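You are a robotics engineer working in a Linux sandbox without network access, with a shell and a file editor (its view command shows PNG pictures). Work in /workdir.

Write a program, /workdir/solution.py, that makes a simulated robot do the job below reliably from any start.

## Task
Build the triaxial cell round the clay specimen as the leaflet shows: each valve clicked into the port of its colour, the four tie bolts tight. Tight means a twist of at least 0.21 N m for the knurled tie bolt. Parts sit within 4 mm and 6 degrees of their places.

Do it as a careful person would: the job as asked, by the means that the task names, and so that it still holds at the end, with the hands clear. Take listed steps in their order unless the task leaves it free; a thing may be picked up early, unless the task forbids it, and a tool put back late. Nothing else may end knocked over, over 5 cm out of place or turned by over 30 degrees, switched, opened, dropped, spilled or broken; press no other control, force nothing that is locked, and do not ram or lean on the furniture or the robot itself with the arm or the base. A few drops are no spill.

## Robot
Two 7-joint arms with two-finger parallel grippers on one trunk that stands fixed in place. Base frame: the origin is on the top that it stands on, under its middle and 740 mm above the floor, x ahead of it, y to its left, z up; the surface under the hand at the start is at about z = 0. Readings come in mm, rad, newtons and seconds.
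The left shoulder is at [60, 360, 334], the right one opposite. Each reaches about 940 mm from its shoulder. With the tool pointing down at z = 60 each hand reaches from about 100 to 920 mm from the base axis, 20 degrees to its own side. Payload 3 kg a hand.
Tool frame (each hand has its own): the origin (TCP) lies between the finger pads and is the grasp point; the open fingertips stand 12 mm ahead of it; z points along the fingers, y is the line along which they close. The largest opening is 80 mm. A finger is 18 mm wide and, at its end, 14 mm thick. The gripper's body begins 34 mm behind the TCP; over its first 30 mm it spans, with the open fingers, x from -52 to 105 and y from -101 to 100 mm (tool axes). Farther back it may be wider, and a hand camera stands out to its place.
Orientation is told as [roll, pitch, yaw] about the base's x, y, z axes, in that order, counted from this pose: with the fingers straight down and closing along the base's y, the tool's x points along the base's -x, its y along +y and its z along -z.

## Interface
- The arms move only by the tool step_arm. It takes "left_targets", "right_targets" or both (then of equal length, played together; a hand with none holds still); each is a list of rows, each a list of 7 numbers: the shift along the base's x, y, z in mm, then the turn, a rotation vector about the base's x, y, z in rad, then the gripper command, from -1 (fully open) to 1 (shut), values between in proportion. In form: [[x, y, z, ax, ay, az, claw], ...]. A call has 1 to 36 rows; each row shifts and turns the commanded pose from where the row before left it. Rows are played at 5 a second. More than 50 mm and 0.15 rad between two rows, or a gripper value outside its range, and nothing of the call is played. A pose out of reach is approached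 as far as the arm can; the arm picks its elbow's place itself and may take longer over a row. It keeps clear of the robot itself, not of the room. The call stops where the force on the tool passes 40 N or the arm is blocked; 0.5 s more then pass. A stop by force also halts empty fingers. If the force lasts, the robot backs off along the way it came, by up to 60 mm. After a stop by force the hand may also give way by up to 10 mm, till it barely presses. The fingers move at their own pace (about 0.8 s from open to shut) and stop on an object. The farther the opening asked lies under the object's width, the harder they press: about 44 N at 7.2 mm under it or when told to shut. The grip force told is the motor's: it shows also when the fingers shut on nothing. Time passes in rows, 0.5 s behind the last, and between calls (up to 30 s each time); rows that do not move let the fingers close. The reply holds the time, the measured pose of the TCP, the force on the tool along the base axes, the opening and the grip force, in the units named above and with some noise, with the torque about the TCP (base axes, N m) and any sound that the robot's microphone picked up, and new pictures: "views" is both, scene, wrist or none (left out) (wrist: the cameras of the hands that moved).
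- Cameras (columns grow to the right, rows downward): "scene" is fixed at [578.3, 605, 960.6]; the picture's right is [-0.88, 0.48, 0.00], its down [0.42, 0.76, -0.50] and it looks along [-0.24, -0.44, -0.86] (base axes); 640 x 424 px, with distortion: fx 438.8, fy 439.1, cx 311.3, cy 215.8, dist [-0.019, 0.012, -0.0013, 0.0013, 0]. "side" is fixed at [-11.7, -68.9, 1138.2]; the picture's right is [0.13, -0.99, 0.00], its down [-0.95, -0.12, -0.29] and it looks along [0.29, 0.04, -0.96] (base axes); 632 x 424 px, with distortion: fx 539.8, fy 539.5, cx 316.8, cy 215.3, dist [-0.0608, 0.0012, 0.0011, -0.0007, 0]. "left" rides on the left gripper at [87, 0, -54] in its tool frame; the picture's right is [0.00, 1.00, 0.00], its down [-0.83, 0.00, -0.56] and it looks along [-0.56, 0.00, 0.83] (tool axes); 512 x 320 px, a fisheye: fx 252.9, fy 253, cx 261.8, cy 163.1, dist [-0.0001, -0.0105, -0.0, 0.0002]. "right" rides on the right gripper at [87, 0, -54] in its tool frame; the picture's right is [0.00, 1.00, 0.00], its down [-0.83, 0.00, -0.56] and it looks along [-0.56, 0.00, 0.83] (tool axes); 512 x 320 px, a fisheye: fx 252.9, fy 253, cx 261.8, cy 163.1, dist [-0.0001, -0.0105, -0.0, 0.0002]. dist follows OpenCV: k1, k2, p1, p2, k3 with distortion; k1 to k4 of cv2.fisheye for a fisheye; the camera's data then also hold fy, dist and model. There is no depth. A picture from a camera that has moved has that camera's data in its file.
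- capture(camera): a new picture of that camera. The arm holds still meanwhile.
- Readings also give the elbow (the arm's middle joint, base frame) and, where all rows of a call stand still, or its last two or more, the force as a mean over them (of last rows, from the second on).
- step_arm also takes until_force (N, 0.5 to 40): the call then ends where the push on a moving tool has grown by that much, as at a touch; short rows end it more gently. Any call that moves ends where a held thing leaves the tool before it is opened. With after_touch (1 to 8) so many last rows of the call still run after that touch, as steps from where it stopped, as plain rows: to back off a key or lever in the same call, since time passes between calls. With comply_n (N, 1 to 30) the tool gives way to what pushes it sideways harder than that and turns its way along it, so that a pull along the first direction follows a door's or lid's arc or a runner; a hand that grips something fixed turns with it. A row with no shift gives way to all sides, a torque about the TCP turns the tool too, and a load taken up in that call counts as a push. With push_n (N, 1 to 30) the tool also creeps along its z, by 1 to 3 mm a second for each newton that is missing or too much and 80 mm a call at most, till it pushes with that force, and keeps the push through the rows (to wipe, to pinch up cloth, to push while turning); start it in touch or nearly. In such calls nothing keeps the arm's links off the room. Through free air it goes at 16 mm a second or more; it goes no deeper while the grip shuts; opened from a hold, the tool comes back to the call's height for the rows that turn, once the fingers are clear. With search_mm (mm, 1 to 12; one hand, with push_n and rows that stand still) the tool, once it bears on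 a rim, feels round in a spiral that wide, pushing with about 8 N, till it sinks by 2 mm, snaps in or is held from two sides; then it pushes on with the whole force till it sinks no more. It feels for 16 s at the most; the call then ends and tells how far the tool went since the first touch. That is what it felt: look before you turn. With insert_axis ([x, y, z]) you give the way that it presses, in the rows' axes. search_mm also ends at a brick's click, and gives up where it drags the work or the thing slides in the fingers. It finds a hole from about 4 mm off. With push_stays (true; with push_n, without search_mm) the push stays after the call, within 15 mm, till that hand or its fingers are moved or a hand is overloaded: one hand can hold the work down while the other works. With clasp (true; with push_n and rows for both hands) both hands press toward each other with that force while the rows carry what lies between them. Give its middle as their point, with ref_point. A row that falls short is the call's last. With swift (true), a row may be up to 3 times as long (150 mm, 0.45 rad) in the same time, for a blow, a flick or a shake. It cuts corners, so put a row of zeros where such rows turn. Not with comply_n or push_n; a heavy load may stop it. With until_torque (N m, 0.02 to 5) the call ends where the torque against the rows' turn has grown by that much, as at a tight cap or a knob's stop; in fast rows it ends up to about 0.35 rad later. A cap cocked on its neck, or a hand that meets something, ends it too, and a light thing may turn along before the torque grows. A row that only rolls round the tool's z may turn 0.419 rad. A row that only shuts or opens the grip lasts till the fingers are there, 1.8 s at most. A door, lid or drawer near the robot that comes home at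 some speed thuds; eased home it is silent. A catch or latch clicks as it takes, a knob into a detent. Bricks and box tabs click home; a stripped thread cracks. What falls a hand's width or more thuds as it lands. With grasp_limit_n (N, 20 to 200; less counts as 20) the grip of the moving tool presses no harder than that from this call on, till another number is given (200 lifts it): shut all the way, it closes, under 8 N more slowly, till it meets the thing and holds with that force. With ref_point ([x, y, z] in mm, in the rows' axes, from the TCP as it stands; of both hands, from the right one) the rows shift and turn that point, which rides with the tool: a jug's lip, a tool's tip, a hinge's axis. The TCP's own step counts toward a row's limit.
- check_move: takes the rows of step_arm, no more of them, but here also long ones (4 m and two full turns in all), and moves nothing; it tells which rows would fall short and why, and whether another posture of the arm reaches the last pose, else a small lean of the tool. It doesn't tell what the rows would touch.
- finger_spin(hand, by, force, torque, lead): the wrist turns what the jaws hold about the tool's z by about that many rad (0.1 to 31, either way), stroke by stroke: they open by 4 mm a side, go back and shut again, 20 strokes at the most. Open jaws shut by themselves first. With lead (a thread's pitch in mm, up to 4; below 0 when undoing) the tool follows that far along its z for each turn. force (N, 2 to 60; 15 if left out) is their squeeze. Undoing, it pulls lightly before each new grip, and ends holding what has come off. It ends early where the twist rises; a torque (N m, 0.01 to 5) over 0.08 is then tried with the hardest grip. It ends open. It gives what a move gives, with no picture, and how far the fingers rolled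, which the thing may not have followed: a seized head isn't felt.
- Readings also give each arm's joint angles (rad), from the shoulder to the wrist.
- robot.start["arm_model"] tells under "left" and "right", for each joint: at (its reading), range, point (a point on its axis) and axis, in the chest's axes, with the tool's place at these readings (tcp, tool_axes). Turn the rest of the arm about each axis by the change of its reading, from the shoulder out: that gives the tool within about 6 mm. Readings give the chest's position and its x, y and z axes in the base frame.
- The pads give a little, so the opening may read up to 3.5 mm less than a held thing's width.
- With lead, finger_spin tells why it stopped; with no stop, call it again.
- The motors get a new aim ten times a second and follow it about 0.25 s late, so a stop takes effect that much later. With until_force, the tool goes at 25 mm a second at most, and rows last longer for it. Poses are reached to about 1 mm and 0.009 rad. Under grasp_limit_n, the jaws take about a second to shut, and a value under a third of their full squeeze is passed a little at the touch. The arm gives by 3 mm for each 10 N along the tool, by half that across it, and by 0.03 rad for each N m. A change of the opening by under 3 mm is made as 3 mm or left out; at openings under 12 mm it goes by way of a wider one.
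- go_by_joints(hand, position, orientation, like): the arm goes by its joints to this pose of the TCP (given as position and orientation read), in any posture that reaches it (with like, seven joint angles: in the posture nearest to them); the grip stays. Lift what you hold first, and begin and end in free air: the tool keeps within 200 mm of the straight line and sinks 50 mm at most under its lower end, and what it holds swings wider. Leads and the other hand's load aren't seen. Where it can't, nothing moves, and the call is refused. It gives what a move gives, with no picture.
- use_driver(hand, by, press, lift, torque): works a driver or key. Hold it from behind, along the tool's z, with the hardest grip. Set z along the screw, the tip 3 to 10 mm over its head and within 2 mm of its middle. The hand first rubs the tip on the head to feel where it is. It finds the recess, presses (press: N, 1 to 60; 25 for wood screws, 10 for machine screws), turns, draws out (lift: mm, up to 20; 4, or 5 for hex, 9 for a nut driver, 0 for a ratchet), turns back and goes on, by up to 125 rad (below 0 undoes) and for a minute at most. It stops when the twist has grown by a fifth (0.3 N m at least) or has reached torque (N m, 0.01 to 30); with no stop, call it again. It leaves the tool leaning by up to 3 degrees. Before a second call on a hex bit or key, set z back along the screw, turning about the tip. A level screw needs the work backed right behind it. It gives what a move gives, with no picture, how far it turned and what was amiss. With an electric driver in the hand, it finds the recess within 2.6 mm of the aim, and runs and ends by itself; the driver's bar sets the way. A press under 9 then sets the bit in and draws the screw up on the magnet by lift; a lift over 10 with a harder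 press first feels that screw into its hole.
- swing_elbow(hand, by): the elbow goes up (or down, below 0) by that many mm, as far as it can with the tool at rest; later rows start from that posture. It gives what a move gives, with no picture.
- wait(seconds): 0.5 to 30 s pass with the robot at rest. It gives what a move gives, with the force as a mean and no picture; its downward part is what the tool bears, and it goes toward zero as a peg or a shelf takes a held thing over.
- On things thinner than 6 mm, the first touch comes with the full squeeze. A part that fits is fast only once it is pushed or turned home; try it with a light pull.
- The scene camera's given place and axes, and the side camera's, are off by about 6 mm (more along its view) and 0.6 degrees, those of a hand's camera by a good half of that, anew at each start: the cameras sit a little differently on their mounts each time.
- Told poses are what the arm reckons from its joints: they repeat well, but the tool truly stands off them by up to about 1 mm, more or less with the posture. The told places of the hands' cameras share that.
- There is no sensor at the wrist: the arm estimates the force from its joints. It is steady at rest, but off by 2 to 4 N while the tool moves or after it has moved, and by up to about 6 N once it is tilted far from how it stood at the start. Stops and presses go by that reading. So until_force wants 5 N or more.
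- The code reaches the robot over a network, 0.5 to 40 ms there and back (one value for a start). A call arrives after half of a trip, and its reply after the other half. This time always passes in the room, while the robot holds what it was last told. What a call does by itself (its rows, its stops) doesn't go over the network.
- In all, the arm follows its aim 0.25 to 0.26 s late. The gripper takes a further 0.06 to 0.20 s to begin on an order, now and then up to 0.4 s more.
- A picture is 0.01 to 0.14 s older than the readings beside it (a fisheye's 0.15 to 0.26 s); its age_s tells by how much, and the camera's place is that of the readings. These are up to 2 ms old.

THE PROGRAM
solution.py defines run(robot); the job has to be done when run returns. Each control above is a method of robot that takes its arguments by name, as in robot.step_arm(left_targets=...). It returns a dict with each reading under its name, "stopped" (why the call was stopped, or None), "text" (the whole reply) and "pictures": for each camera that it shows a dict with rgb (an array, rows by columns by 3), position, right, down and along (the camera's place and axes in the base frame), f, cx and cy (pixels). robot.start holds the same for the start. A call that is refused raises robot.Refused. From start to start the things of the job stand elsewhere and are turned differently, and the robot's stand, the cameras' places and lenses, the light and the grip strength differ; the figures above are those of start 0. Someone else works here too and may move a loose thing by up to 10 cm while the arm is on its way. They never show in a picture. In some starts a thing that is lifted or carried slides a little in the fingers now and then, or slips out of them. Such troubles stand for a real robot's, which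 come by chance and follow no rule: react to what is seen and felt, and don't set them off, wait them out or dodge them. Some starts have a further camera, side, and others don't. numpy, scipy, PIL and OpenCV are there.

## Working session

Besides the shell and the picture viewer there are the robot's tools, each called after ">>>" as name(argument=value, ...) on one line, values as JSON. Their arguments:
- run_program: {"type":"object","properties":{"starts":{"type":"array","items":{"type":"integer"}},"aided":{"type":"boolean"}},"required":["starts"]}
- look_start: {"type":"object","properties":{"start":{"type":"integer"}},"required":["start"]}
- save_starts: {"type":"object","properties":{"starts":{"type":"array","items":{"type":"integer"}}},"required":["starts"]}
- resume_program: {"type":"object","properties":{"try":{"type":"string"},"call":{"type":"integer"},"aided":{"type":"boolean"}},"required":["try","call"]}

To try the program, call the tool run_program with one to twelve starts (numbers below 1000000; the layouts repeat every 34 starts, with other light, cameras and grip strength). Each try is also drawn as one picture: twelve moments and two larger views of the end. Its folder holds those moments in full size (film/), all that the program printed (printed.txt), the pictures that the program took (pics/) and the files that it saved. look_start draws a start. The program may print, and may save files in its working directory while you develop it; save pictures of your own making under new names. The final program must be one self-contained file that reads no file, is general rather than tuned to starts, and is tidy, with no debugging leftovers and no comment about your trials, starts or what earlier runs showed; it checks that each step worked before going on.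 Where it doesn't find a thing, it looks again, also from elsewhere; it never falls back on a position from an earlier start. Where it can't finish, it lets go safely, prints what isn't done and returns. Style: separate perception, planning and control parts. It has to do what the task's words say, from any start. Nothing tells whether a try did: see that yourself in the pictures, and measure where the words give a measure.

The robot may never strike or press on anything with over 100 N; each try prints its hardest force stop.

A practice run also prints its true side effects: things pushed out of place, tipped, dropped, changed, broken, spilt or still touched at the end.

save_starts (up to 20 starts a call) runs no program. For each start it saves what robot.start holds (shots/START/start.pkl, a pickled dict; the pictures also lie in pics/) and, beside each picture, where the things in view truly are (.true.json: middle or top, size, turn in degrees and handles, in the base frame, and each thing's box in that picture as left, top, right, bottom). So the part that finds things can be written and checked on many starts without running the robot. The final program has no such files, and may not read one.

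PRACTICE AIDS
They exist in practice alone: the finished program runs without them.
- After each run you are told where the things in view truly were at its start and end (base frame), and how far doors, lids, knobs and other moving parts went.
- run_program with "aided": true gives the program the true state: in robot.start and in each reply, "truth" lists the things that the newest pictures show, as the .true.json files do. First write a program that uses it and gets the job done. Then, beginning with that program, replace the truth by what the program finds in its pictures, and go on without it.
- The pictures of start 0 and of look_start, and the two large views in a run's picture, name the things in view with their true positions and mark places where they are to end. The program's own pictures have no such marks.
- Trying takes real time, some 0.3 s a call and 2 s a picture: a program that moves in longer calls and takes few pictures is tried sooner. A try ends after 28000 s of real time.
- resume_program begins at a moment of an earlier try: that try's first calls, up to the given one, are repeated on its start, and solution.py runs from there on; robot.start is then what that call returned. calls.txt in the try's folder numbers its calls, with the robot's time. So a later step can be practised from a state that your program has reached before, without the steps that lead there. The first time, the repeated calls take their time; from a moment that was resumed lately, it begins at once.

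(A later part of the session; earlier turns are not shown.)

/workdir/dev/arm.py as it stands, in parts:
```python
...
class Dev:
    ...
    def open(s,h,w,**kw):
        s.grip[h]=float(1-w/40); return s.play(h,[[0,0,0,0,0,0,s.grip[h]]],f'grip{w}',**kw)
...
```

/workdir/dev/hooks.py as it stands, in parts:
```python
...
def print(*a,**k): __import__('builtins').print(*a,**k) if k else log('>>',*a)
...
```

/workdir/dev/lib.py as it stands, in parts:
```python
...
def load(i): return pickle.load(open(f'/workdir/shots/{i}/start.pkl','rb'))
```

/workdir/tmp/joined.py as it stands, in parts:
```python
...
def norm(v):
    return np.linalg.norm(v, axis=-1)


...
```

```bash
cd /workdir && cat src/h_ctrl.py src/j_job.py | head -420
```

```text
# ============================================================================
# Control
# ============================================================================

class Trouble(Exception):
    """A step did not go as planned; it can be tried again."""


class Arm:
    """One arm with its gripper and camera."""

    OPEN = 80.0

    def __init__(self, rig, hand):
        self.rig, self.robot, self.hand = rig, rig.robot, hand
        self.chain = Chain(rig.robot.start, hand)
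        self.eye = Eye()
        if hand in rig.robot.start["pictures"]:
            self.eye.note(self.pose, rig.robot.start["pictures"][hand])
        self.asked_opening = self.OPEN
        self.load = self.held = self.grip = None
        self.way_out = None
        self.shunned = []

    def reading(self, name):
        return np.array(self.rig.reply[f"{self.hand}_{name}"], float)

    @property
    def q(self):
        return self.reading("joint angles")

    @property
    def pose(self):
        return Pose(self.reading("position"), Rotation.from_euler("xyz", self.reading("orientation")).as_matrix() @ TOOL_DOWN)

    @property
    def opening(self):
        return float(self.reading("width"))

    @property
    def force(self):
        return self.reading("wrist_force")

    @property
    def holds(self):
        return self.load is not None and self.asked_opening == 0 and self.opening > 0.45 * self.grip.width

    def carried(self, opening=None, load=True):
        """Spheres round all that rides with the tool."""
        parts = [self.chain.hand, finger_spheres(self.opening if opening is None else opening)]
        if load and self.load:
            parts.append(load_spheres(self.load, self.held))
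        return np.vstack(parts)

    def spheres(self, q=None, load=True):
        """Spheres round the whole arm, as it stands or in posture q."""
        carried = self.carried(load=load)
        centres = self.chain.spheres(self.q if q is None else q, carried)
        return np.c_[centres, vec(self.chain.links[:, 3], carried[:, 3])]

    def call(self, control, **arguments):
        try:
            self.rig.reply = getattr(self.robot, control)(**arguments)
        except self.robot.Refused as refusal:
            raise Trouble(f"{control} was refused: {refusal}") from None
        self.rig.sounds += [line for line in self.rig.reply["text"].splitlines() if line.startswith("heard")]
        return self.rig.reply

    def play(self, twists, **options):
        """Plays rows; returns why they were stopped, or None."""
        rows = [[*map(float, twist), 1 - 2 * self.asked_opening / self.OPEN] for twist in twists]
        for first in range(0, len(rows), 36):
            reply = self.call("step_arm", **{f"{self.hand}_targets": rows[first:first + 36]}, **options)
            if reply["stopped"]:
                return reply["stopped"]
        return None

    def shift(self, twist, speed, **options):
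        count = int(np.ceil(max(norm(twist[:3]) / (speed / 5), norm(twist[3:]) / 0.1, 1)))
        return self.play([twist / count] * count, **options)

    def glide(self, pose, speed=100.0, **options):
        """A straight move that is meant to meet nothing.  After a push, the first try falls short."""
        for _ in range(2):
            stopped = self.shift(self.pose.twist_to(pose), speed, **options)
            if stopped:
                raise Trouble(f"the {self.hand} hand was stopped: {stopped}")
            if norm(self.pose.p - pose.p) < 5:
                return
        raise Trouble(f"the {self.hand} hand does not get there")

    def way_to(self, pose, along=0.0):
        """The shift that a point that far up the load, or else the TCP, has to make to get to a tool pose."""
        point = self.held(along * EZ) if self.load else np.zeros(3)
        return pose(point) - self.pose(point)

    def settle(self, pose, within=0.7, along=0.0):
        """Trims the tool's pose, which a single move reaches to about 1 mm."""
        for _ in range(3):
            way = self.way_to(pose, along)
            if norm(self.pose.twist_to(pose)[3:]) > 0.011:
                self.glide(pose, 40)
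            elif norm(way) > within:
                self.glide(self.pose.shifted(way), 40)

    def feel(self, by, force=6.0, speed=10.0):
        """Moves until the tool is pushed back with that force; tells whether it was."""
        return self.shift(vec(by, 0, 0, 0), speed, until_force=force) is not None

    def set_opening(self, opening, force=None):
        self.asked_opening = float(np.clip(opening, 0, self.OPEN))
        self.play([np.zeros(6)], **({} if force is None else {"grasp_limit_n": force}))

    def starts_thread(self, angle):
        """Presses a screw down and gives it a first turn; tells by a light pull whether it is fast now."""
        start = self.pose
        self.shift(vec(2 * start.axis, 0, 0, 0), 10)
        self.roll(angle, 0.3)
        self.shift(vec(-5 * start.axis, 0, 0, 0), 10)
        return self.pose.p[2] < start.p[2] + 1.3

    def stir(self, radius, down):
        """Goes down by that much, and twice round a small circle there."""
        path = np.vstack([np.zeros(3), circle(radius, -down), circle(radius, -down), -down * EZ])
        self.play([vec(step, 0, 0, 0) for step in np.diff(path, axis=0)])

    def roll(self, angle, step=0.4, **options):
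        """Turns about the tool's own axis, clockwise as seen from the wrist."""
        count = int(np.ceil(abs(angle) / step))
        return self.play([vec(0, 0, 0, self.pose.axis * angle / count)] * count, **options)

    def rolled_since(self, pose):
        """How far the upright tool has turned clockwise from that pose."""
        return (pose.yaw - self.pose.yaw + 0.3) % (2 * np.pi) - 0.3

    def wind(self, angle, step):
        """Turns what the jaws hold, unless it resists; returns how far it went and whether it did resist."""
        start = self.pose
        stopped = self.roll(angle, step, until_torque=0.3)
        if stopped and "torque" not in stopped:
            raise Trouble(f"the {self.hand} hand was stopped in a turn: {stopped}")
        return self.rolled_since(start), stopped is not None

    def rest(self, seconds=0.5):
        self.call("wait", seconds=seconds)

    def go_to_posture(self, q, halvings=4):
        """A straight joint move.  One that is refused is made in halves, a short one by rows."""
        pose = self.chain.pose(q)
        try:
            reply = self.call("go_by_joints", hand=self.hand, position=pose.p.tolist(),
                              orientation=Rotation.from_matrix(pose.R @ TOOL_DOWN).as_euler("xyz").tolist(),
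                              like=self.chain.to_ask_for(q).tolist())
        except Trouble:
            if np.abs(q - self.q).max() < 0.12:
                return self.glide(pose)
            if not halvings:
                raise
            self.go_to_posture((self.q + q) / 2, halvings - 1)
            return self.go_to_posture(q, halvings - 1)
        if reply["stopped"]:
            raise Trouble(f"the {self.hand} arm was stopped on its way: {reply['stopped']}")

    def distance_from(self, q):
        """How far any part of the arm is from where it would be in posture q."""
        here, there = self.chain.spheres(np.array([self.q, q]), self.chain.hand)
        return norm(here - there).max()


class Rig:
    """Both arms, and what is known of the things around them."""

    def __init__(self, robot):
        self.robot, self.reply = robot, robot.start
        self.arms = {hand: Arm(self, hand) for hand in ("left", "right")}
        self.things = {}
        self.sounds = []
        self.rng = np.random.default_rng(0)

    def other(self, arm):
        return self.arms["right" if arm.hand == "left" else "left"]

    def room(self, arm, without=(), other_q=None):
        other = self.other(arm)
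        spheres = other.spheres(other_q, other.load not in without)
        return Room(arm.chain, other.chain, spheres, solids_of(self.things, without), arm.shunned)

    def look(self, arm):
        """A picture from an arm's camera, taken at rest."""
        arm.rest()
        picture = self.robot.capture(camera=arm.hand)["pictures"][arm.hand]
        arm.eye.note(arm.pose, picture)
        links = arm.spheres()[np.flatnonzero(arm.chain.link_of < 4)]
        view = View(picture, arm.eye, arm.opening, np.vstack([links, self.other(arm).spheres(load=False)]))
        return view.behind(MAST + [s for a in self.arms.values() for s in robot_solids(a.chain)])

    def travel(self, arm, goal):
        """Takes an arm to a posture through free air."""
        for _ in range(4):
            if arm.distance_from(goal) < 3:
                return
            path = Router(self.room(arm), arm.q, goal, arm.carried(), arm.load is not None, self.rng).route()
            if path is None:
                raise Trouble(f"no way for the {arm.hand} arm")
            for leg in [leg for a, b in zip([arm.q] + path, path) for leg in legs(arm.chain, a, b)]:
                arm.go_to_posture(leg)
                if arm.distance_from(leg) > 30:
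                    break
            else:
                return
        raise Trouble(f"the {arm.hand} arm does not take the planned posture")


# ============================================================================
# The job
# ============================================================================

WayOut = namedtuple("WayOut", "point direction")
Errand = namedtuple("Errand", [*Plan._fields, "parked"])


class Workshop:
    """The robot's moves, looks and grasps, of which the steps of the job are made."""

    def __init__(self, robot):
        self.rig = Rig(robot)
        self.things, self.arms = self.rig.things, list(self.rig.arms.values())
        self.able = self.arms
        self.fitted = []
        self.lost = {}

    # ---- getting about ----

    def plans(self, arm, options, without=(), opening=None, load=True, other_q=None):
        """The options that the arm can follow, best first."""
        room = self.rig.room(arm, without, other_q)
        steps = 1 if all(o.way[0] is o.way[-1] for o in options) else 4
        return best_ways(room, arm.hand, options, arm.carried(opening, load), arm.q, steps)

    def best_plan(self, arms, options, without, opening=None):
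        """The best plan that any of the arms can follow, with the other arm parked; or None.

        The jaws are as wide as each option's note says, unless an opening is given.
        """
        plans = []
        for arm, width in itertools.product(arms, sorted({opening or option.note.opening for option in options})):
            group = [option for option in options if opening or option.note.opening == width]
            other = self.rig.other(arm)
            parked = parking_posture(other.chain, other.q, group[0].way[0].p)
            plans += [(plan, parked) for plan in self.plans(arm, group, without, width, False, parked)[:1]]
        return min((Errand(*plan, parked) for plan, parked in plans), key=lambda plan: plan.cost, default=None)

    @contextmanager
    def shunning(self, arm, posture):
        """A posture in which the arm fails is shunned from then on."""
        try:
            yield
        except Trouble:
            if arm.holds or not arm.load:
                arm.shunned.append(posture)
            raise

    def travel(self, arm, posture):
        with self.shunning(arm, posture):
            self.rig.travel(arm, posture)

    def go(self, arm, options, tries=3):
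        """Takes the arm to the best of the options that it gets to."""
        plans = self.plans(arm, options)
        if not plans:
            raise Trouble(f"the {arm.hand} hand has no room")
        try:
            self.travel(arm, plans[0].entry)
        except Trouble:
            if tries == 1:
                raise
            self.go(arm, options, tries - 1)

    def enter(self, plan):
        """Clears the other arm away, and brings the plan's arm to its entry."""
        arm = self.rig.arms[plan.hand]
        self.park(self.rig.other(arm), plan.parked)
        if not arm.load:
            arm.set_opening(plan.option.note.opening)
        self.travel(arm, plan.entry)
        return arm

    def park(self, arm, posture=PARKING[0]):
        if arm.distance_from(posture) > 20:
            self.rig.travel(arm, posture)

    def approach(self, arm, tool, direction=EZ, short=0.0, guarded=0.0):
        """Lines up with a pose and goes straight in, to that much short of it; the guarded end goes by feel."""
        start = tool.shifted(direction * dot(arm.pose.p - tool.p, direction))
        if norm(arm.pose.twist_to(start) * vec(1, 1, 1, 100, 100, 100)) > 2:
            arm.glide(start, 60)
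        arm.way_out = WayOut(start.p, direction)
        if dot(arm.pose.p - tool.p, direction) > short + guarded + 3:
            arm.glide(tool.shifted((short + guarded) * direction), 70)
        if guarded:
            arm.settle(tool.shifted((short + guarded) * direction))
            arm.glide(tool.shifted(short * direction), 25, until_force=9)
        arm.settle(tool.shifted(short * direction))

    def lower(self, arm, tool, force=6.0, beyond=0.0, speed=8.0, along=0.0):
        """Lowers the load gently to a tool pose, or a little beyond; returns by how much it stayed short."""
        arm.feel(arm.way_to(tool, along) - beyond * EZ, force, speed)
        self.check_grip(arm)
        return arm.pose.p[2] - tool.p[2]

    def leave(self, arm):
        """Takes the hand back out the way it came in."""
        if arm.way_out:
            point, direction = arm.way_out
            arm.glide(arm.pose.shifted(direction * dot(point - arm.pose.p, direction)), 80)
            arm.way_out = None

    # ---- looking ----

    def survey(self, yaw=0.0):
        """Pictures of the whole table, taken from above everything on it."""
        views = []
        self.things["unseen"] = Pose()
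        try:
            for arm in self.arms:
                self.park(self.rig.other(arm))
                arm.set_opening(arm.OPEN)
                side, own = arm.chain.side, []
                for x, y in SURVEY_POINTS[::side]:
                    self.go(arm, viewing_options(arm.eye, vec(x, side * y, 0), 430, side * yaw, 0.3 + abs(yaw)))
                    own.append(self.rig.look(arm))
                arm.eye.white = np.median([view.table_colour() for view in own], axis=0)
                views += own
        finally:
            del self.things["unseen"]
        return views

    def calibrate(self, arm):
        """Turns the hand round above the base, at two heights, to learn how its camera sits."""
        self.park(self.rig.other(arm))
        base, views = self.things["base"], []
        for height, yaws in ((260, (-3, -1, 1, 3)), (130, (3.4, 1.2, -1.2, -3.4))):
            for yaw in yaws:
                for plan in self.plans(arm, hovering_options(base([0, -24, 0]), height, yaw * np.pi / 4))[:1]:
                    self.travel(arm, plan.entry)
                    views.append(self.of(self.rig.look(arm), "base"))
        fit = calibrate(views, base)
        if fit is None or fit.quality < 0.7:
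            raise Trouble(f"the {arm.hand} camera's pictures of the base do not agree")
        self.things["base"] = fit.pose
        return fit

    def get_bearings(self):
        """Finds all things on the table, and learns how the two cameras sit."""
        views = self.survey()
        stock = take_stock(views)
        if len(stock) <= len(STOCK):
            views += self.survey(np.pi / 2)
            stock = take_stock(views)
        if not {"base", "leaflet", "bolt rack"} <= set(stock):
            raise Trouble("the base, the leaflet or the bolt rack is not seen")
        self.things.update(stock)
        for arm in self.arms[::-1]:
            self.calibrate(arm)
        self.things.update(take_stock(views), base=self.things["base"])

    def of(self, view, name):
        """The view as far as nothing else hides that part in it."""
        loads = {arm.load: arm.pose * arm.held for arm in self.arms if arm.load}
        return view.behind(solids_of({**self.things, **loads}, [name]))

    @property
    def landmark(self):
        """The part by which the cell is found: the base, until the plate hides it."""
        return "plate" if "plate" in self.fitted else "base"

    def note(self, name, pose):
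        """Notes where a part is; the rest of the cell goes along with its landmark."""
        if name == self.landmark == "plate":
            pose = Pose.flat(pose.p, self.things[name].yaw + wrap(pose.yaw - self.things[name].yaw, np.pi / 2))
        if name == self.landmark:
            moved = pose * self.things[name].inverse()
            self.things.update({part: moved * self.things[part] for part in ["base"] + self.fitted if part in self.things})
        self.things[name] = pose
        self.lost.pop(name, None)

    def locate(self, view, name):
        """Finds a resting part in a close view, at its known place or not far from it."""
        view, known = self.of(view, name), self.things[name]
        fit = measure_around([view], name, known)
        pose = fit.pose
        if fit.quality < look_of(name).least - 0.05:
            pose = find([view], name, self.things, [(resting_as(name, known), known.p, 130)])
        if pose is None:
            self.lost[name] = known
            raise Trouble(f"the {name} is not where it was")
        self.note(name, pose)
        return self.things[name]

    def view_from(self, point, distance, yaw):
        """A picture of a point, taken by the nearest free hand."""
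        arm = min((arm for arm in self.arms if not arm.load), key=lambda arm: norm(arm.chain.shoulder - point))
        self.park(self.rig.other(arm))
        arm.set_opening(arm.OPEN)
        self.go(arm, viewing_options(arm.eye, point, distance, yaw, 1.0))
        return self.rig.look(arm)

    def lookouts(self, name):
        """Yields pictures in which to search for a part, with the trials for that: near by first, then all over."""
        last = self.lost.get(name)
        as_it_was = [(resting_as(name, last), last.p, 130)] if last else []

        def trials(centre, reach):
            return as_it_was + (hiding_places(name, self.things, centre, reach) if name != self.landmark else [])

        if last:
            yield [self.view_from(last.p - 50 * heading(yaw), 310, yaw) for yaw in (0, 2.1, -2.1)], trials(last.p, 190)
        for yaw in (0.0, np.pi / 2) if not any(arm.load for arm in self.arms) else ():
            yield self.survey(yaw), trials(TABLE_MIDDLE, TABLE_REACH)
```

```bash
cd /workdir && sed -n 200,430p src/j_job.py; cat src/c_parts.py
```

```text
        def trials(centre, reach):
            return as_it_was + (hiding_places(name, self.things, centre, reach) if name != self.landmark else [])

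        if last:
            yield [self.view_from(last.p - 50 * heading(yaw), 310, yaw) for yaw in (0, 2.1, -2.1)], trials(last.p, 190)
        for yaw in (0.0, np.pi / 2) if not any(arm.load for arm in self.arms) else ():
            yield self.survey(yaw), trials(TABLE_MIDDLE, TABLE_REACH)

    def examine(self, name, pose):
        """Looks closely at a part that may have tumbled; returns how it truly lies, or None if it is not there."""
        if kind_of(name) not in (*LOW_GRIPS, *STUBBY):
            return pose
        middle, size = middle_of(name, pose), TURNED[kind_of(name)][-1][2]
        self.things[name] = pose
        try:
            views = [self.of(self.view_from(middle, 165 + size / 3, yaw), name) for yaw in (1.0, 3.1, -1.0)]
        finally:
            del self.things[name]
        pose = find(views, name, self.things, hiding_places(name, self.things, middle, 20 + size / 2))
        return right_way_up(views, name, pose) if pose and name in STUBBY and abs(pose.axis[2]) > 0.8 else pose

    def seek(self, name):
        """Searches for a part that has gone astray."""
        if name != self.landmark:
            self.things.pop(name, None)
        ruled_out = []
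        for views, trials in self.lookouts(name):
            views = [self.of(view, name) for view in views]
            for _ in range(3):
                guess = find(views, name, self.things, trials, ruled_out)
                if guess is None:
                    break
                pose = self.examine(name, guess)
                if pose:
                    return self.note(name, pose)
                ruled_out.append(guess.p)
        raise Trouble(f"the {name} is not to be found")

    # ---- grasping and letting go ----

    def check_grip(self, arm):
        if not arm.holds:
            raise Trouble(f"the {arm.load} has left the hand")

    def check_load(self, arm, view):
        """Makes sure that the hand still holds its load, and sees how it lies there now."""
        self.check_grip(arm)
        fit = measure_held(view, arm.load, arm.held)
        if fit.quality > 0.3:
            arm.held = fit.pose

    def grasp(self, arm, name, pose, grip):
        tool = arm.pose
        arm.set_opening(0, grip.force)
        width = arm.opening
        if abs(width - grip.width) > 3 if grip.width else width < 5:
            arm.set_opening(grip.opening)
            raise Trouble(f"the jaws shut to {width:.0f} mm on the {name}")
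        arm.load, arm.grip, arm.held = name, grip._replace(width=width), closed_on(tool, pose, grip)

    def let_go(self, arm):
        """Opens the jaws; returns where that leaves the load."""
        pose = arm.pose * arm.held
        arm.set_opening(arm.grip.release)
        arm.load = None
        return pose

    def reach_for(self, name, options_for, arms):
        """Brings a hand above a part by the best of options_for(name, pose), and takes a close look.

        Returns the arm, and the plan with its way corrected by that look.
        """
        for _ in range(4):
            planned = self.things[name]
            plan = self.best_plan(arms, options_for(name, planned), [name])
            if plan is None:
                raise Trouble(f"no hand has room at the {name}")
            arm, spot = self.enter(plan), plan.option.note.height * EZ
            pose = self.locate(self.rig.look(arm), name)
            twist = vec(pose(spot) - planned(spot), rotvec_of(turn_onto(planned.axis, pose.axis)))
            if norm(twist[:3]) < 4 and norm(twist[3:]) < 0.15:
                return arm, plan._replace(option=plan.option._replace(way=[tool.nudged(twist) for tool in plan.option.way]))
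        raise Trouble(f"the {name} does not keep its place")

    def pick(self, name, options_for, arms):
        arm, plan = self.reach_for(name, options_for, arms)
        with self.shunning(arm, plan.inner):
            self.approach(arm, plan.option.way[0], guarded=26)
            self.grasp(arm, name, self.things[name], plan.option.note)
        del self.things[name]
        self.leave(arm)
        self.check_grip(arm)

    def shoves(self, name, pose):
        return shoves(self.rig.room(self.arms[0], [name]), name, pose)

    def shove(self, name):
        """Pushes a part along the table with one finger."""
        arm, plan = self.reach_for(name, self.shoves, self.arms)
        _, end, start, _ = plan.option.way
        with self.shunning(arm, plan.inner):
            self.approach(arm, start, guarded=26)
            self.things[name] = self.lost[name] = self.things[name].shifted(0.8 * (end.p - start.p))
            arm.glide(end, 25, until_force=12)
        self.leave(arm)
        self.seek(name)

    def pickers(self, name, pose):
        """The arms that are to pick a part up, so that it ends in a hand that is able to fit it."""
        if pose.axis[2] > 0.8:
            return self.able
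        return self.arms if kind_of(name) in STUBBY else [self.rig.other(arm) for arm in self.able]

    def cost_of(self, name, pose, options_for=grasps, arms=None):
        plan = self.best_plan(arms or self.pickers(name, pose), options_for(name, pose), [name])
        return plan.cost if plan else np.inf

    def get_at(self, name):
        """Picks a part up as it is wanted; in a tight corner it makes do with any grasp, or else with a shove."""
        if name not in self.things:
            self.seek(name)
        pose = self.things[name]
        direct, pinched, shoved = self.cost_of(name, pose), np.inf, np.inf
        if direct > 7:
            pinched = self.cost_of(name, pose, pinches, self.arms) + 2
            shoved = self.cost_of(name, pose, self.shoves, self.arms) + 6
        if direct <= min(pinched, shoved):
            self.pick(name, grasps, self.pickers(name, pose))
        elif pinched <= shoved:
            self.pick(name, pinches, self.arms)
        else:
            self.shove(name)

    def laying_plan(self, arm):
        """A plan for putting the load down on an open stretch of table, where it is easy to grasp again."""
        name, room = arm.load, self.rig.room(arm, other_q=PARKING[0])
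        best, least = None, np.inf
        for spot in open_spots(room, arm.pose.p):
            plan = self.best_plan([arm], laying_options(room, spot, name, arm.held), [], arm.grip.release)
            cost = plan.cost + min(self.cost_of(name, settled(name, plan.option.way[0] * arm.held)), 50) if plan else np.inf
            if cost < least:
                best, least = plan, cost
            if least < 8:
                break
        if best is None:
            raise Trouble(f"there is no room to put the {name} down")
        return best

    def set_aside(self, arm):
        name, plan = arm.load, self.laying_plan(arm)
        self.enter(plan)
        self.approach(arm, plan.option.way[0], short=20)
        self.lower(arm, plan.option.way[0], speed=15)
        pose = self.let_go(arm)
        self.things[name] = settled(name, pose)
        self.leave(arm)
        if angle_between(pose.axis, self.things[name].axis) > 0.25:
            self.lost[name] = self.things[name]
            self.seek(name)

    def hand_over(self, giver):
        """Passes a part that is held low to the other hand, which takes its top."""
        taker, name = self.rig.other(giver), giver.load
        grip = GRIPS[kind_of(name)]
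        self.check_load(giver, self.rig.look(giver))
        for _ in range(3):
            held = giver.held
            grip = grip._replace(height=max(grip.height, giver.grip.height + 24, held.inverse().p[2] + 24))
            for offer in self.plans(giver, offering_options(held, grip.height, giver.chain.side)):
                tool = offer.option.way[0]
                takes = self.plans(taker, taking_options(tool, tool * held, grip), [name], grip.opening, other_q=offer.inner)
                if takes:
                    break
            else:
                self.set_aside(giver)
                raise Trouble(f"the hands have no room to pass the {name}")
            self.travel(giver, offer.inner)
            self.check_load(giver, self.rig.look(giver))
            if angle_between(held.axis, giver.held.axis) < 0.12:
                break
        taker.set_opening(grip.opening)
        self.travel(taker, takes[0].entry)
        view = self.rig.look(taker)
        self.check_grip(giver)
        pose = measure([view], name, giver.pose * giver.held, vec(1.5, 1.5, 1.5, 0.01, 0.01, 0.01), reach=6).pose
        take = min((o.way[0] for o in taking_options(giver.pose, pose, grip)), key=lambda t: norm(taker.pose.twist_to(t)[3:]))
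        self.approach(taker, take, -take.axis, guarded=18)
        self.grasp(taker, name, pose, grip)
        self.let_go(giver)
        giver.way_out = WayOut(backed_off(giver.pose).p, -giver.pose.axis)
        self.leave(giver)
        self.leave(taker)

    def take(self, name):
        """Gets a part, by its top, into a hand that is able to fit it; returns that arm."""
        for _ in range(12):
            arm = next((arm for arm in self.arms if arm.load == name), None)
            if arm is None:
                self.get_at(name)
            elif arm.grip.use == "fit" and arm in self.able and arm.held.axis[2] < -0.7:
                return arm
            elif arm.grip.use == "pass" and self.rig.other(arm) in self.able:
                self.hand_over(arm)
            else:
                self.set_aside(arm)
        raise Trouble(f"the {name} does not come into a hand as it should")

    def note_loss(self, name, pose):
        """Notes where a part has gone that left the hand at that pose.  A bolt that ran through the plate stands in it."""
        if name in BOLTS and "plate" in self.fitted:
            holes = self.things["plate"](BOLT_HOLES)
            hole = holes[norm(holes - pose.p).argmin()]
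            if norm((hole - pose.p)[:2]) < 10 and pose.p[2] < hole[2]:
                self.things[name] = Pose(vec(hole[:2], DECK))
                return
        self.lost[name] = settled(name, pose)

    def recover(self):
        """Brings the hands back into free air after a trouble, and looks for what has gone astray."""
        for arm in sorted(self.arms, key=lambda arm: arm.way_out is None):
            arm.rest()
            if arm.load and not arm.holds:
                self.note_loss(arm.load, arm.pose * arm.held)
                arm.load = None
            if not arm.load and arm.asked_opening == 0:
                arm.set_opening(arm.grip.release)
            self.leave(arm)
        for name in list(self.lost):
            self.seek(name)


# ============================================================================
# The parts.  Each has its origin in the middle of its underside and z upward.
# ============================================================================

COLOURS = ("red", "blue", "green", "yellow")
VALVES = [f"valve {colour}" for colour in COLOURS]
BOLTS = [f"bolt {number}" for number in (1, 2, 3, 4)]
DECK = 22.0
SPIGOT_TOP = 33.0
PEDESTAL_TOP = 44.0
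PORTS = np.array([[x, -92.0, DECK] for x in (-57, -19, 19, 57)])
BOLT_HOLES = np.array([[x, y, 0.0] for x, y in ((-44, -44), (44, 44), (44, -44), (-44, 44))])
PLATE_FACE = 18.0
RACK_HOLES = np.array([[x, 0.0, 0.0] for x in (-100, -50, 0, 50, 100)])
LEAFLET_FACE = Pose(R=turn(-EY * 0.96))

# Round parts as (radius, bottom, top) sections.
TURNED = {
    "valve": [(4, 0, 12), (8, 12, 32), (10, 32, 47)],
    "ring": [(46.5, 0, 5)],
    "stone": [(19, 0, 6.4)],
    "specimen": [(19, 0, 76)],
    "cap": [(19, 0, 21)],
    "chamber": [(46, 0, 140)],
    "bolt": [(4, 0, 167), (14, 167, 191)],
    "piston": [(6, 0, 115)],
    "anvil": [(13, 0, 22)],
}
# The short ones, with the radius of the hole in one of their faces, and whether that is the upper face.
STUBBY = {"cap": (8.85, True), "anvil": (7.0, False)}
SHAPES = {kind: [Solid.cylinder(*s) for s in sections] for kind, sections in TURNED.items()}
SHAPES.update({
    "base": [Solid.block((-75, 75), (-112, 64), (0, DECK)), Solid.cylinder(39, 0, SPIGOT_TOP),
             Solid.cylinder(19, 0, PEDESTAL_TOP)],
    "plate": [Solid.block((-57, 57), (-57, 57), (0, PLATE_FACE)), Solid.cylinder(16, 0, 46)],
    "tray": [Solid.block((-125, 125), (-50, 50), (0, 8))],
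    "valve stand": [Solid.block((-90, 90), (-22, 22), (0, 22))],
    "bolt rack": [Solid.block((-125, 125), (-30, 30), (0, 50))],
    "unseen": [Solid.block((150, 900), (-800, 800), (0, 270))],
    "leaflet": [Solid.block((0, 310), (-212, 212), (-250, 0)).at(LEAFLET_FACE)],
})


def kind_of(name):
    """'valve red' is a valve and 'stone 2' a stone."""
    return name if name in SHAPES else name.split()[0]


def opaque(name):
    """The solids of a part that hide what is behind them."""
    return [] if name in ("ring", "chamber") else SHAPES[kind_of(name)]


def solids_of(things, without=()):
    return [s.at(pose) for name, pose in things.items() if name not in without for s in SHAPES[kind_of(name)]]
```

```bash
cd /workdir && cat dev/hooks.py; cat dev/t_stack2.py; ls runs | tr '\n' ' '
```

```text
# ---- development hooks (not part of the final file) ----
import pickle,time,re,traceback,sys
np.set_printoptions(precision=2,suppress=True,linewidth=170)
LOG=open('log.txt','w'); SHOTS=[]; G={}
def log(*a):
    print(f"[{G['rig'].reply.get('clock',0):6.1f}]" if 'rig' in G else '',*a,file=LOG,flush=True)
def print(*a,**k): __import__('builtins').print(*a,**k) if k else log('>>',*a)
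_look=Rig.look
def _look2(s,arm):
    cap=s.robot.capture; box={}
    class P:
        def __getattr__(_,k): return getattr(real,k)
        def capture(_,**k): box['r']=cap(**k); return box['r']
    real=s.robot; s.robot=P()
    try: v=_look(s,arm)
    finally: s.robot=real
    r=box['r']; v.truth=r.get('truth'); v.index=len(SHOTS)
    SHOTS.append(dict(cam=arm.hand,tag=sys._getframe(1).f_code.co_name,pic=r['pictures'][arm.hand],truth=r.get('truth'),state={k:x for k,x in s.reply.items() if k not in('pictures','text','arm_model','truth')},
       things={n:(p.p,p.R) for n,p in s.things.items()},loads={h:(a.load,a.held.p,a.held.R) for h,a in s.arms.items() if a.load},corr=(arm.eye.correction.p,arm.eye.correction.R),white=arm.eye.white,calibrated=arm.eye.calibrated))
    return v
Rig.look=_look2
_rinit=Rig.__init__
def _rinit2(s,robot): _rinit(s,robot); G['rig']=s
Rig.__init__=_rinit2
def dump(robot):
    pickle.dump(SHOTS,open('shots.pkl','wb')); pickle.dump({k:v for k,v in G.get('start',robot.start).items() if k!='pictures'},open('start.pkl','wb'))
    rig=G['rig']; pickle.dump(dict(things={n:(p.p,p.R) for n,p in rig.things.items()},eyes={h:(a.eye.correction.p,a.eye.correction.R,a.eye.white) for h,a in rig.arms.items()}),open('end.pkl','wb'))
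_run=run
def run(robot):
    t=time.time()
    try: _run(robot)
    except (Exception,Budget): log(traceback.format_exc())
    try:
        T={}
        for cam in('scene','side','left','right'):
            try: r=robot.capture(camera=cam)
            except Exception: continue
            for x in r.get('truth') or []: T[x['name'],tuple(x['centre'])]=x
        pickle.dump(list(T.values()),open('truth_end.pkl','wb'))
    finally: log('real',round(time.time()-t),'cpu',round(time.process_time())); dump(robot)
NAMES={'cell base':'base','porous stone':'stone','clay specimen':'specimen','specimen top cap':'cap','seal ring':'ring','clear chamber':'chamber','top plate':'plate','loading piston':'piston','piston anvil':'anvil','knurled tie bolt':'bolt',**{f'{c} valve':f'valve {c}' for c in COLOURS}}
def terr(n,pose,T):
    if not T: return ''
    k=n if n in NAMES.values() else kind_of(n)
    mid=vec(0,-24,22) if n=='base' else vec(0,0,23) if n=='plate' else vec(0,0,TURNED[kind_of(n)][-1][2]/2) if kind_of(n) in TURNED else vec(0,0,0)
    c=[(pose(mid)-t['centre'],t) for t in T if NAMES.get(t['name'])==k]
    if not c: return 'no truth'
    e,t=min(c,key=lambda x:norm(x[0]))
    return f"err {e.round(1)} tilt {np.degrees(angle_between(pose.axis,EZ)):.1f}/{t['tilt']}"+(f" yaw {np.degrees(wrap(pose.yaw-np.radians(t['yaw']),np.pi/2)):.1f}" if n in('base','plate') else '')
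def extra(l):
    s=' | '.join(x for x in l['text'].split('\n') if x.strip() and not x.startswith(('head pan','left_','right_','chest','clock','left joints','right joints')))
    return re.sub(r'stops so far: [^|]*','',s).replace('stopped in row','@').replace("the force on the tool changed by as much as was asked; the commanded pose now lies on the row's line, as far along as the tool got",'touch')[:300]
def state(a):
    l=a.rig.reply; h=a.hand
    return f"{h[0].upper()} p={l[h+'_position']} F={l[h+'_wrist_force']} Tz={l[h+'_ft_torque'][2]} w={l[h+'_width']} g={l[h+'_gripper_force']}"
_call=Arm.call
def _call2(s,control,**k):
    try: r=_call(s,control,**k)
    except Trouble as t: log('   refused',t); raise
    e=extra(r).strip(' |')
    if e or any(x in k for x in('until_force','until_torque','push_n','grasp_limit_n')): log('   ',control,{a:b for a,b in k.items() if not a.endswith('targets') and a not in('like','position','orientation','hand')},state(s),e)
    return r
Arm.call=_call2
def traced(cls,name,after=None):
    f=getattr(cls,name)
    def g(s,*a,**k):
        if not after: log('==',name,*[x for x in a if isinstance(x,(str,int,float))])
        r=f(s,*a,**k)
        if after: log('  ',name,after(s,r,*a,**k))
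        return r
    g.title=name; setattr(cls,name,g)
_measure=measure
def measure(views,name,guess,*a,**k):
    r=_measure(views,name,guess,*a,**k); who=sys._getframe(1).f_code.co_name
    if who not in('find','calibrate','measure_held','measure_around'): log('   measure',who,name,f'#{views[0].index} q{r.quality:.2f} n{r.seen} moved',(r.pose.p-guess.p).round(1),terr(name,r.pose,views[0].truth))
    return r
_ma=measure_around
def measure_around(views,name,guess):
    r=_ma(views,name,guess)
    if len(views)<12: log('   around',name,f'#{views[0].index} q{r.quality:.2f} n{r.seen} moved',(r.pose.p-guess.p).round(1),terr(name,r.pose,views[0].truth))
    return r
_mh=measure_held
def measure_held(view,name,held):
    r=_mh(view,name,held); log('   held',name,f'#{view.index} q{r.quality:.2f} n{r.seen} moved',held.twist_to(r.pose)*vec(1,1,1,57,57,57),terr(name,view.tool*r.pose,view.truth),'before',terr(name,view.tool*held,view.truth)); return r
_find=find
def find(views,name,*a,**k):
    r=_find(views,name,*a,**k)
    if len(views)<12 or r is None: log('   find',name,r and r.p,r and terr(name,r,views[0].truth))
    return r
traced(Workshop,'calibrate',lambda s,f,arm:f"{arm.hand} q{f.quality:.2f} {f.pose.p} {np.degrees(f.pose.yaw):.2f} {arm.eye.correction.p} {np.degrees(rotvec_of(arm.eye.correction.R))}")
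# snapshots for resuming
SNAPS=[]
def freeze(x):
    if isinstance(x,Pose): return ('Pose',x.p,x.R)
    if isinstance(x,Arm): return x.hand
    if isinstance(x,(Grip,WayOut)): return (type(x).__name__,*map(freeze,x))
    if isinstance(x,dict): return {k:freeze(v) for k,v in x.items()}
    if isinstance(x,list): return [freeze(v) for v in x]
    return x
def thaw(x):
    if isinstance(x,tuple) and x and isinstance(x[0],str): return globals()[x[0]](*map(thaw,x[1:]))
    if isinstance(x,dict): return {k:thaw(v) for k,v in x.items()}
    if isinstance(x,list): return [thaw(v) for v in x]
    return x
def snapshot(j,title):
    SNAPS.append(freeze(dict(clock=j.rig.reply.get('clock',0),title=title,things=j.things,job={k:v for k,v in vars(j).items() if k not in('rig','things','arms')},
      arms={a.hand:dict(arm={k:v for k,v in vars(a).items() if k not in('rig','robot','chain','eye','hand')},eye=dict(vars(a.eye),mounts=a.eye.mounts[-3:])) for a in j.arms})))
    pickle.dump(SNAPS,open('snaps.pkl','wb'))
def restore(j,s):
    s=thaw(s); j.things.update(s['things']); vars(j).update(s['job']); j.able=j.arms
    for a in j.arms: vars(a).update(s['arms'][a.hand]['arm']); vars(a.eye).update(s['arms'][a.hand]['eye'])
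_persist=Builder.persist
def _persist2(j,step,*a,**k):
    snapshot(j,' '.join([getattr(step,'title',step.__name__),*map(str,a)]))
    try: return _persist(j,step,*a,**k)
    except Trouble: raise
    except Exception: log(traceback.format_exc()); raise
Builder.persist=_persist2
class Resumed:
    def __init__(s,robot,d):
        s._r=robot; s.start={**pickle.load(open(d+'/start.pkl','rb')),**robot.start,'pictures':{}}
    def __getattr__(s,k): return getattr(s._r,k)
def resume(pattern,clock,first,prepare=None):
    global _run
    import glob
    d=sorted(glob.glob('/workdir/runs/'+pattern))[-1]
    def go(robot):
        j=Builder(Resumed(robot,d)); G['start']=j.rig.robot.start
        if prepare: prepare(j,d)
        else: restore(j,[s for s in pickle.load(open(d+'/snaps.pkl','rb')) if abs(s['clock']-clock)<0.06][-1])
        if callable(first): return first(j)
        steps=j.steps(); steps=steps[[t for t,_ in steps].index(first):]
        for t,s in steps: s()
        log('all done'); j.stand_back()
    _run=go
class Budget(BaseException): pass
LIMIT=dict(clock=2900,real=5400); T0=time.time()
_call3=Arm.call
def _call4(s,control,**k):
    if s.rig.reply.get('clock',0)>LIMIT['clock'] or time.time()-T0>LIMIT['real']: raise Budget('out of budget')
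    return _call3(s,control,**k)
Arm.call=_call4
import pickle,sys,glob,re,numpy as np
for d in sorted(sum([glob.glob('/workdir/runs/'+p) for p in sys.argv[1:]],[])):
    try: S=pickle.load(open(d+'/shots.pkl','rb'))
    except Exception: continue
    marks=[(float(m[1]),m[2]) for m in re.finditer(r'\[ *([\d.]+)\] == (.*)',open(d+'/log.txt').read())]
    out=[];last=None
    for i,s in enumerate(S):
        T=s['truth'] or []
        b=[t for t in T if t['name']=='cell base']; c=[t for t in T if t['name']=='specimen top cap' and 140<t['centre'][2]<146]
        if not b or not c: continue
        b=b[0]; y=np.radians(b['yaw']); ax=np.array(b['centre'][:2])+24*np.array([-np.sin(y),np.cos(y)])
        o=c[0]['centre'][:2]-ax
        if last is None or np.hypot(*(o-last))>1.45:
            m=[x for t,x in marks if t<=s['state']['clock']][-1:] 
            out.append(f"{s['state']['clock']:.0f}({m[0] if m else ''}) [{o[0]:.1f},{o[1]:.1f}]"); last=o
        fin=o
    if out: print(d[14:],' '.join(out),f'END [{fin[0]:.1f},{fin[1]:.1f}] = {np.hypot(*fin):.1f}')
003_start0 004_start13 005_start13 006_start13 007_start28 008_start28 009_start28 010_start28 011_start28 012_start28 013_start28 014_start28 015_start28 016_start34 016_start38 016_start39 016_start40 016_start44 016_start45 016_start46 016_start59 017_start46 018_start28 019_start28 019_start46 020_start28 021_start28 021_start46 022_start28 022_start46 023_start28 024_start28 025_start28 026_start1 026_start2 026_start3 026_start46 026_start5 026_start6 026_start7 026_start8 027_start5 028_start0 029_start0 030_start0 031_start14 031_start15 031_start16 031_start17 031_start18 031_start19 031_start20 031_start9 032_start18 033_start18 034_start18 035_start18 036_start21 036_start22 036_start23 036_start24 036_start26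 036_start27 036_start29 036_start30 037_start21 037_start22 037_start23 037_start27 038_start0 038_start12 038_start24 038_start25 038_start4 038_start7 039_start7 040_start24 041_start24 042_start24 043_start24 044_start24 045_start24 046_start24 047_start24 048_start24 049_start24 050_start24 051_start24 052_start24 053_start24 054_start24 055_start24 056_start24 
```

```bash
cd /workdir && python3 dev/t_stack2.py '03[0-8]_*' '046_*' 2>&1 | cut -c1-260; ls runs/046_start24; python3 - <<'E'
import pickle
S=pickle.load(open('/workdir/runs/046_start24/shots.pkl','rb'))
s=S[-1]
for t in s['truth'][:30]: print(t)
E
```

```text
031_start14 747(stack chamber) [-0.8,-0.1] 1545(seek bolt 3) [2.9,-20.8] END [2.9,-20.8] = 21.0
031_start15 769(stack chamber) [0.8,0.7] END [0.6,-0.4] = 0.7
031_start16 683(stack chamber) [-0.8,1.0] END [-0.7,0.1] = 0.7
031_start17 715(stack chamber) [-1.0,-0.2] END [-1.0,0.8] = 1.3
031_start18 805(stack chamber) [1.0,1.7] END [0.0,1.7] = 1.7
031_start19 794(stack chamber) [1.0,1.2] END [1.0,0.6] = 1.2
031_start20 812(stack chamber) [-1.0,0.8] 1799(draw_tight bolt 3) [-1.9,2.1] END [-0.9,1.5] = 1.7
031_start9 948(stack chamber) [0.2,-0.9] END [0.1,-0.5] = 0.5
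032_start18 1050(recover) [0.0,0.7] END [0.0,0.7] = 0.7
033_start18 1064(seek bolt 3) [0.0,0.7] END [0.0,0.7] = 0.7
035_start18 1150(seek bolt 3) [0.0,1.7] END [0.0,1.7] = 1.7
036_start21 688(stack chamber) [1.0,1.0] END [2.0,1.6] = 2.5
036_start22 756(stack chamber) [1.2,0.4] END [2.3,-0.2] = 2.3
036_start23 799(stack chamber) [-1.0,-0.3] END [-1.0,1.0] = 1.4
036_start24 734(stack chamber) [-1.2,0.9] 870(insert_bolt bolt 2) [0.8,-2.1] END [0.8,-1.7] = 1.8
036_start26 1011(stack chamber) [0.4,1.4] 1252(insert_bolt bolt 4) [1.8,0.6] 1895(draw_tight bolt 2) [0.2,0.7] END [0.2,-0.3] = 0.4
036_start27 716(stack chamber) [0.1,1.1] END [0.2,0.9] = 0.9
036_start29 678(stack chamber) [-0.8,-0.2] END [-1.2,-1.3] = 1.8
038_start0 1044(stack chamber) [2.0,-0.2] END [3.0,0.4] = 3.0
038_start12 986(stack chamber) [0.0,-0.6] END [0.0,-0.7] = 0.7
038_start24 741(stack chamber) [-1.2,-0.1] END [-1.1,-0.5] = 1.2
038_start25 807(stack chamber) [2.0,0.3] END [2.1,-0.5] = 2.2
038_start4 878(stack chamber) [1.2,0.9] END [1.2,0.9] = 1.5
038_start7 868(stack chamber) [-0.4,1.6] 995(insert_bolt bolt 2) [-0.4,3.6] 1559(draw_tight bolt 1) [-1.4,5.6] END [-1.5,7.0] = 7.2
046_start24 825(insert_bolt bolt 1) [-0.2,-0.1] 1112(insert_bolt bolt 4) [2.8,-3.1] END [2.8,-3.1] = 4.2
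calls.txt
end.pkl
film
film.png
log.txt
pics
printed.txt
shots.pkl
snaps.pkl
solution.py
start.pkl
truth_end.pkl
{'name': 'cell base', 'centre': [267.0, 138.0, 22.0], 'size': [150.0, 176.0, 44.0], 'yaw': 97.0, 'tilt': 0, 'foot_top_z': [0.0, 44.0]}
{'name': 'porous stone', 'centre': [243.0, 134.0, 47.0], 'size': [38.0, 38.0, 6.0], 'yaw': -12.0, 'tilt': 0, 'foot_top_z': [44.0, 50.0]}
{'name': 'porous stone', 'centre': [245.0, 133.0, 130.0], 'size': [38.0, 38.0, 6.0], 'yaw': 72.0, 'tilt': 0, 'foot_top_z': [126.0, 133.0]}
{'name': 'clay specimen', 'centre': [245.0, 133.0, 88.0], 'size': [38.0, 38.0, 76.0], 'yaw': -30.0, 'tilt': 0, 'foot_top_z': [50.0, 126.0]}
{'name': 'specimen top cap', 'centre': [246.0, 132.0, 143.0], 'size': [38.0, 38.0, 21.0], 'yaw': 70.0, 'tilt': 0, 'foot_top_z': [133.0, 154.0]}
{'name': 'seal ring', 'centre': [244.0, 135.0, 25.0], 'size': [93.0, 93.0, 5.0], 'yaw': -128.0, 'tilt': 0, 'foot_top_z': [22.0, 27.0]}
{'name': 'clear chamber', 'centre': [244.0, 135.0, 97.0], 'size': [92.0, 92.0, 140.0], 'yaw': -87.0, 'tilt': 0, 'foot_top_z': [27.0, 167.0]}
{'name': 'top plate', 'centre': [244.0, 135.0, 184.0], 'size': [114.0, 114.0, 46.0], 'yaw': 97.0, 'tilt': 0, 'foot_top_z': [161.0, 207.0]}
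{'name': 'loading piston', 'centre': [215.0, -231.0, 64.0], 'size': [12.0, 12.0, 115.0], 'yaw': -98.0, 'tilt': 0, 'foot_top_z': [6.0, 121.0]}
{'name': 'piston anvil', 'centre': [307.0, -140.0, 11.0], 'size': [26.0, 26.0, 22.0], 'yaw': 55.0, 'tilt': 0, 'foot_top_z': [0.0, 22.0]}
{'name': 'red valve', 'centre': [342.0, 90.0, 35.0], 'size': [20.0, 20.0, 47.0], 'yaw': 169.0, 'tilt': 0, 'foot_top_z': [11.0, 58.0]}
{'name': 'blue valve', 'centre': [337.0, 128.0, 35.0], 'size': [20.0, 20.0, 47.0], 'yaw': 103.0, 'tilt': 0, 'foot_top_z': [12.0, 59.0]}
{'name': 'green valve', 'centre': [332.0, 166.0, 35.0], 'size': [20.0, 20.0, 47.0], 'yaw': 164.0, 'tilt': 0, 'foot_top_z': [11.0, 58.0]}
{'name': 'yellow valve', 'centre': [327.0, 203.0, 35.0], 'size': [20.0, 20.0, 47.0], 'yaw': 149.0, 'tilt': 0, 'foot_top_z': [12.0, 59.0]}
{'name': 'knurled tie bolt', 'centre': [205.0, 86.0, 288.0], 'size': [28.0, 28.0, 191.0], 'yaw': -37.0, 'tilt': 1, 'foot_top_z': [192.0, 384.0]}
{'name': 'knurled tie bolt', 'centre': [281.0, 184.0, 114.0], 'size': [28.0, 28.0, 191.0], 'yaw': -45.0, 'tilt': 0, 'foot_top_z': [19.0, 210.0]}
```

```bash
cd /workdir && cat > dev/t_cap.py <<'E'
import pickle,sys,glob,re,numpy as np
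np.set_printoptions(precision=1,suppress=True,linewidth=200)
R=[]
for d in sorted(sum([glob.glob('/workdir/runs/'+p) for p in sys.argv[1:]],[])):
    try: S=pickle.load(open(d+'/shots.pkl','rb'))
    except Exception: continue
    for i,s in enumerate(S[:-1]):
        n=S[i+1]['things']
        if s['tag']=='inspect' and 'cap' in n and 130<n['cap'][0][2]<136 and not('chamber' in n and n['chamber'][0][2]>20):
            T=s['truth'] or []
            b=[t for t in T if t['name']=='cell base']; c=[t for t in T if t['name']=='specimen top cap']; sp=[t for t in T if t['name']=='clay specimen']
            if not b or not c: continue
            b=b[0]; y=np.radians(b['yaw']); ax=np.array(b['centre'][:2])+24*np.array([-np.sin(y),np.cos(y)])
            o=c[0]['centre'][:2]-ax; m=(n['cap'][0]-n['base'][0])[:2]; so=sp[0]['centre'][:2]-ax
            pic=s['pic']; f=np.array(pic['along'])[:2]; f/=np.linalg.norm(f); A=np.array([f,[-f[1],f[0]]])
            print(d[14:],s['cam'],'true',A@o,'measured',A@m,'specimen',A@so,'base err',A@(n['base'][0][:2]-ax)); R.append(np.r_[A@o,A@m,A@so])
R=np.array(R); np.set_printoptions(precision=2); print(R.mean(0),R.std(0)); print('meas-true',(R[:,2:4]-R[:,:2]).mean(0),(R[:,2:4]-R[:,:2]).std(0))
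E
python3 dev/t_cap.py '03[0-8]_*'; grep -m6 "wind" runs/038_start0/log.txt | cut -c1-200
```

```text
036_start21 right true [-1.4  0.4] measured [-0.5  0.4] specimen [-1.   1.7] base err [-0.7 -0.3]
036_start22 right true [-1.2 -0.4] measured [-0.8 -0.1] specimen [-0.2 -0.4] base err [-0.3  0.1]
036_start23 right true [-0.7 -0.7] measured [-0.2  0. ] specimen [-0.7 -0.7] base err [-0.3 -0.4]
036_start24 right true [-1.4  0.6] measured [-0.3  0.5] specimen [-0.2 -0.1] base err [ 0.5 -0.2]
036_start26 right true [-0.4 -1.4] measured [-1.1 -0.5] specimen [ 1.6 -1.4] base err [ 0.7 -0.2]
036_start27 left true [-0.7  0.8] measured [0.5 0.3] specimen [-0.7  0.8] base err [-0.5  0.4]
036_start29 left true [ 0.8 -0.2] measured [1.1 0.5] specimen [-0.6 -0.6] base err [0.8 0.1]
038_start0 left true [1.8 0.8] measured [1.2 0.3] specimen [ 0.1 -0.1] base err [1.7 0.1]
038_start12 left true [ 0.5 -0.3] measured [0.9 0. ] specimen [ 0.  -1.2] base err [ 0.2 -0.4]
038_start24 right true [-1.1 -0.4] measured [-0.6 -0.1] specimen [-0.4  0.8] base err [-0.  -0.3]
038_start25 right true [-1.9  0.8] measured [-1.8  0.1] specimen [-1.4  1.7] base err [-0.3  0.5]
038_start4 right true [-1.2 -0.9] measured [-0.9 -0. ] specimen [ 0.8 -0.9] base err [ 0.3 -1.2]
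038_start7 left true [-1.6  0.5] measured [-0.6 -0.7] specimen [0.3 1.7] base err [-1.2  0.5]
[-0.65 -0.04 -0.23  0.05 -0.18  0.1 ] [1.02 0.71 0.88 0.34 0.75 1.08]
meas-true [0.42 0.09] [0.57 0.64]
[1664.3]    wind 0.50 False [(108.0, -162.0), (108.0, -116.0)]
[1669.7]    wind 0.50 False [(108.0, 169.0), (108.0, -116.0)]
[1675.4]    wind 0.50 False [(108.0, 140.0), (108.0, -116.0)]
[1679.6]    wind 0.50 False [(108.0, 111.0), (108.0, -116.0)]
[1684.1]    wind 0.51 False [(108.0, 82.0), (108.0, -116.0)]
[1688.3]    wind 0.50 False [(108.0, 53.0), (108.0, -116.0)]
```

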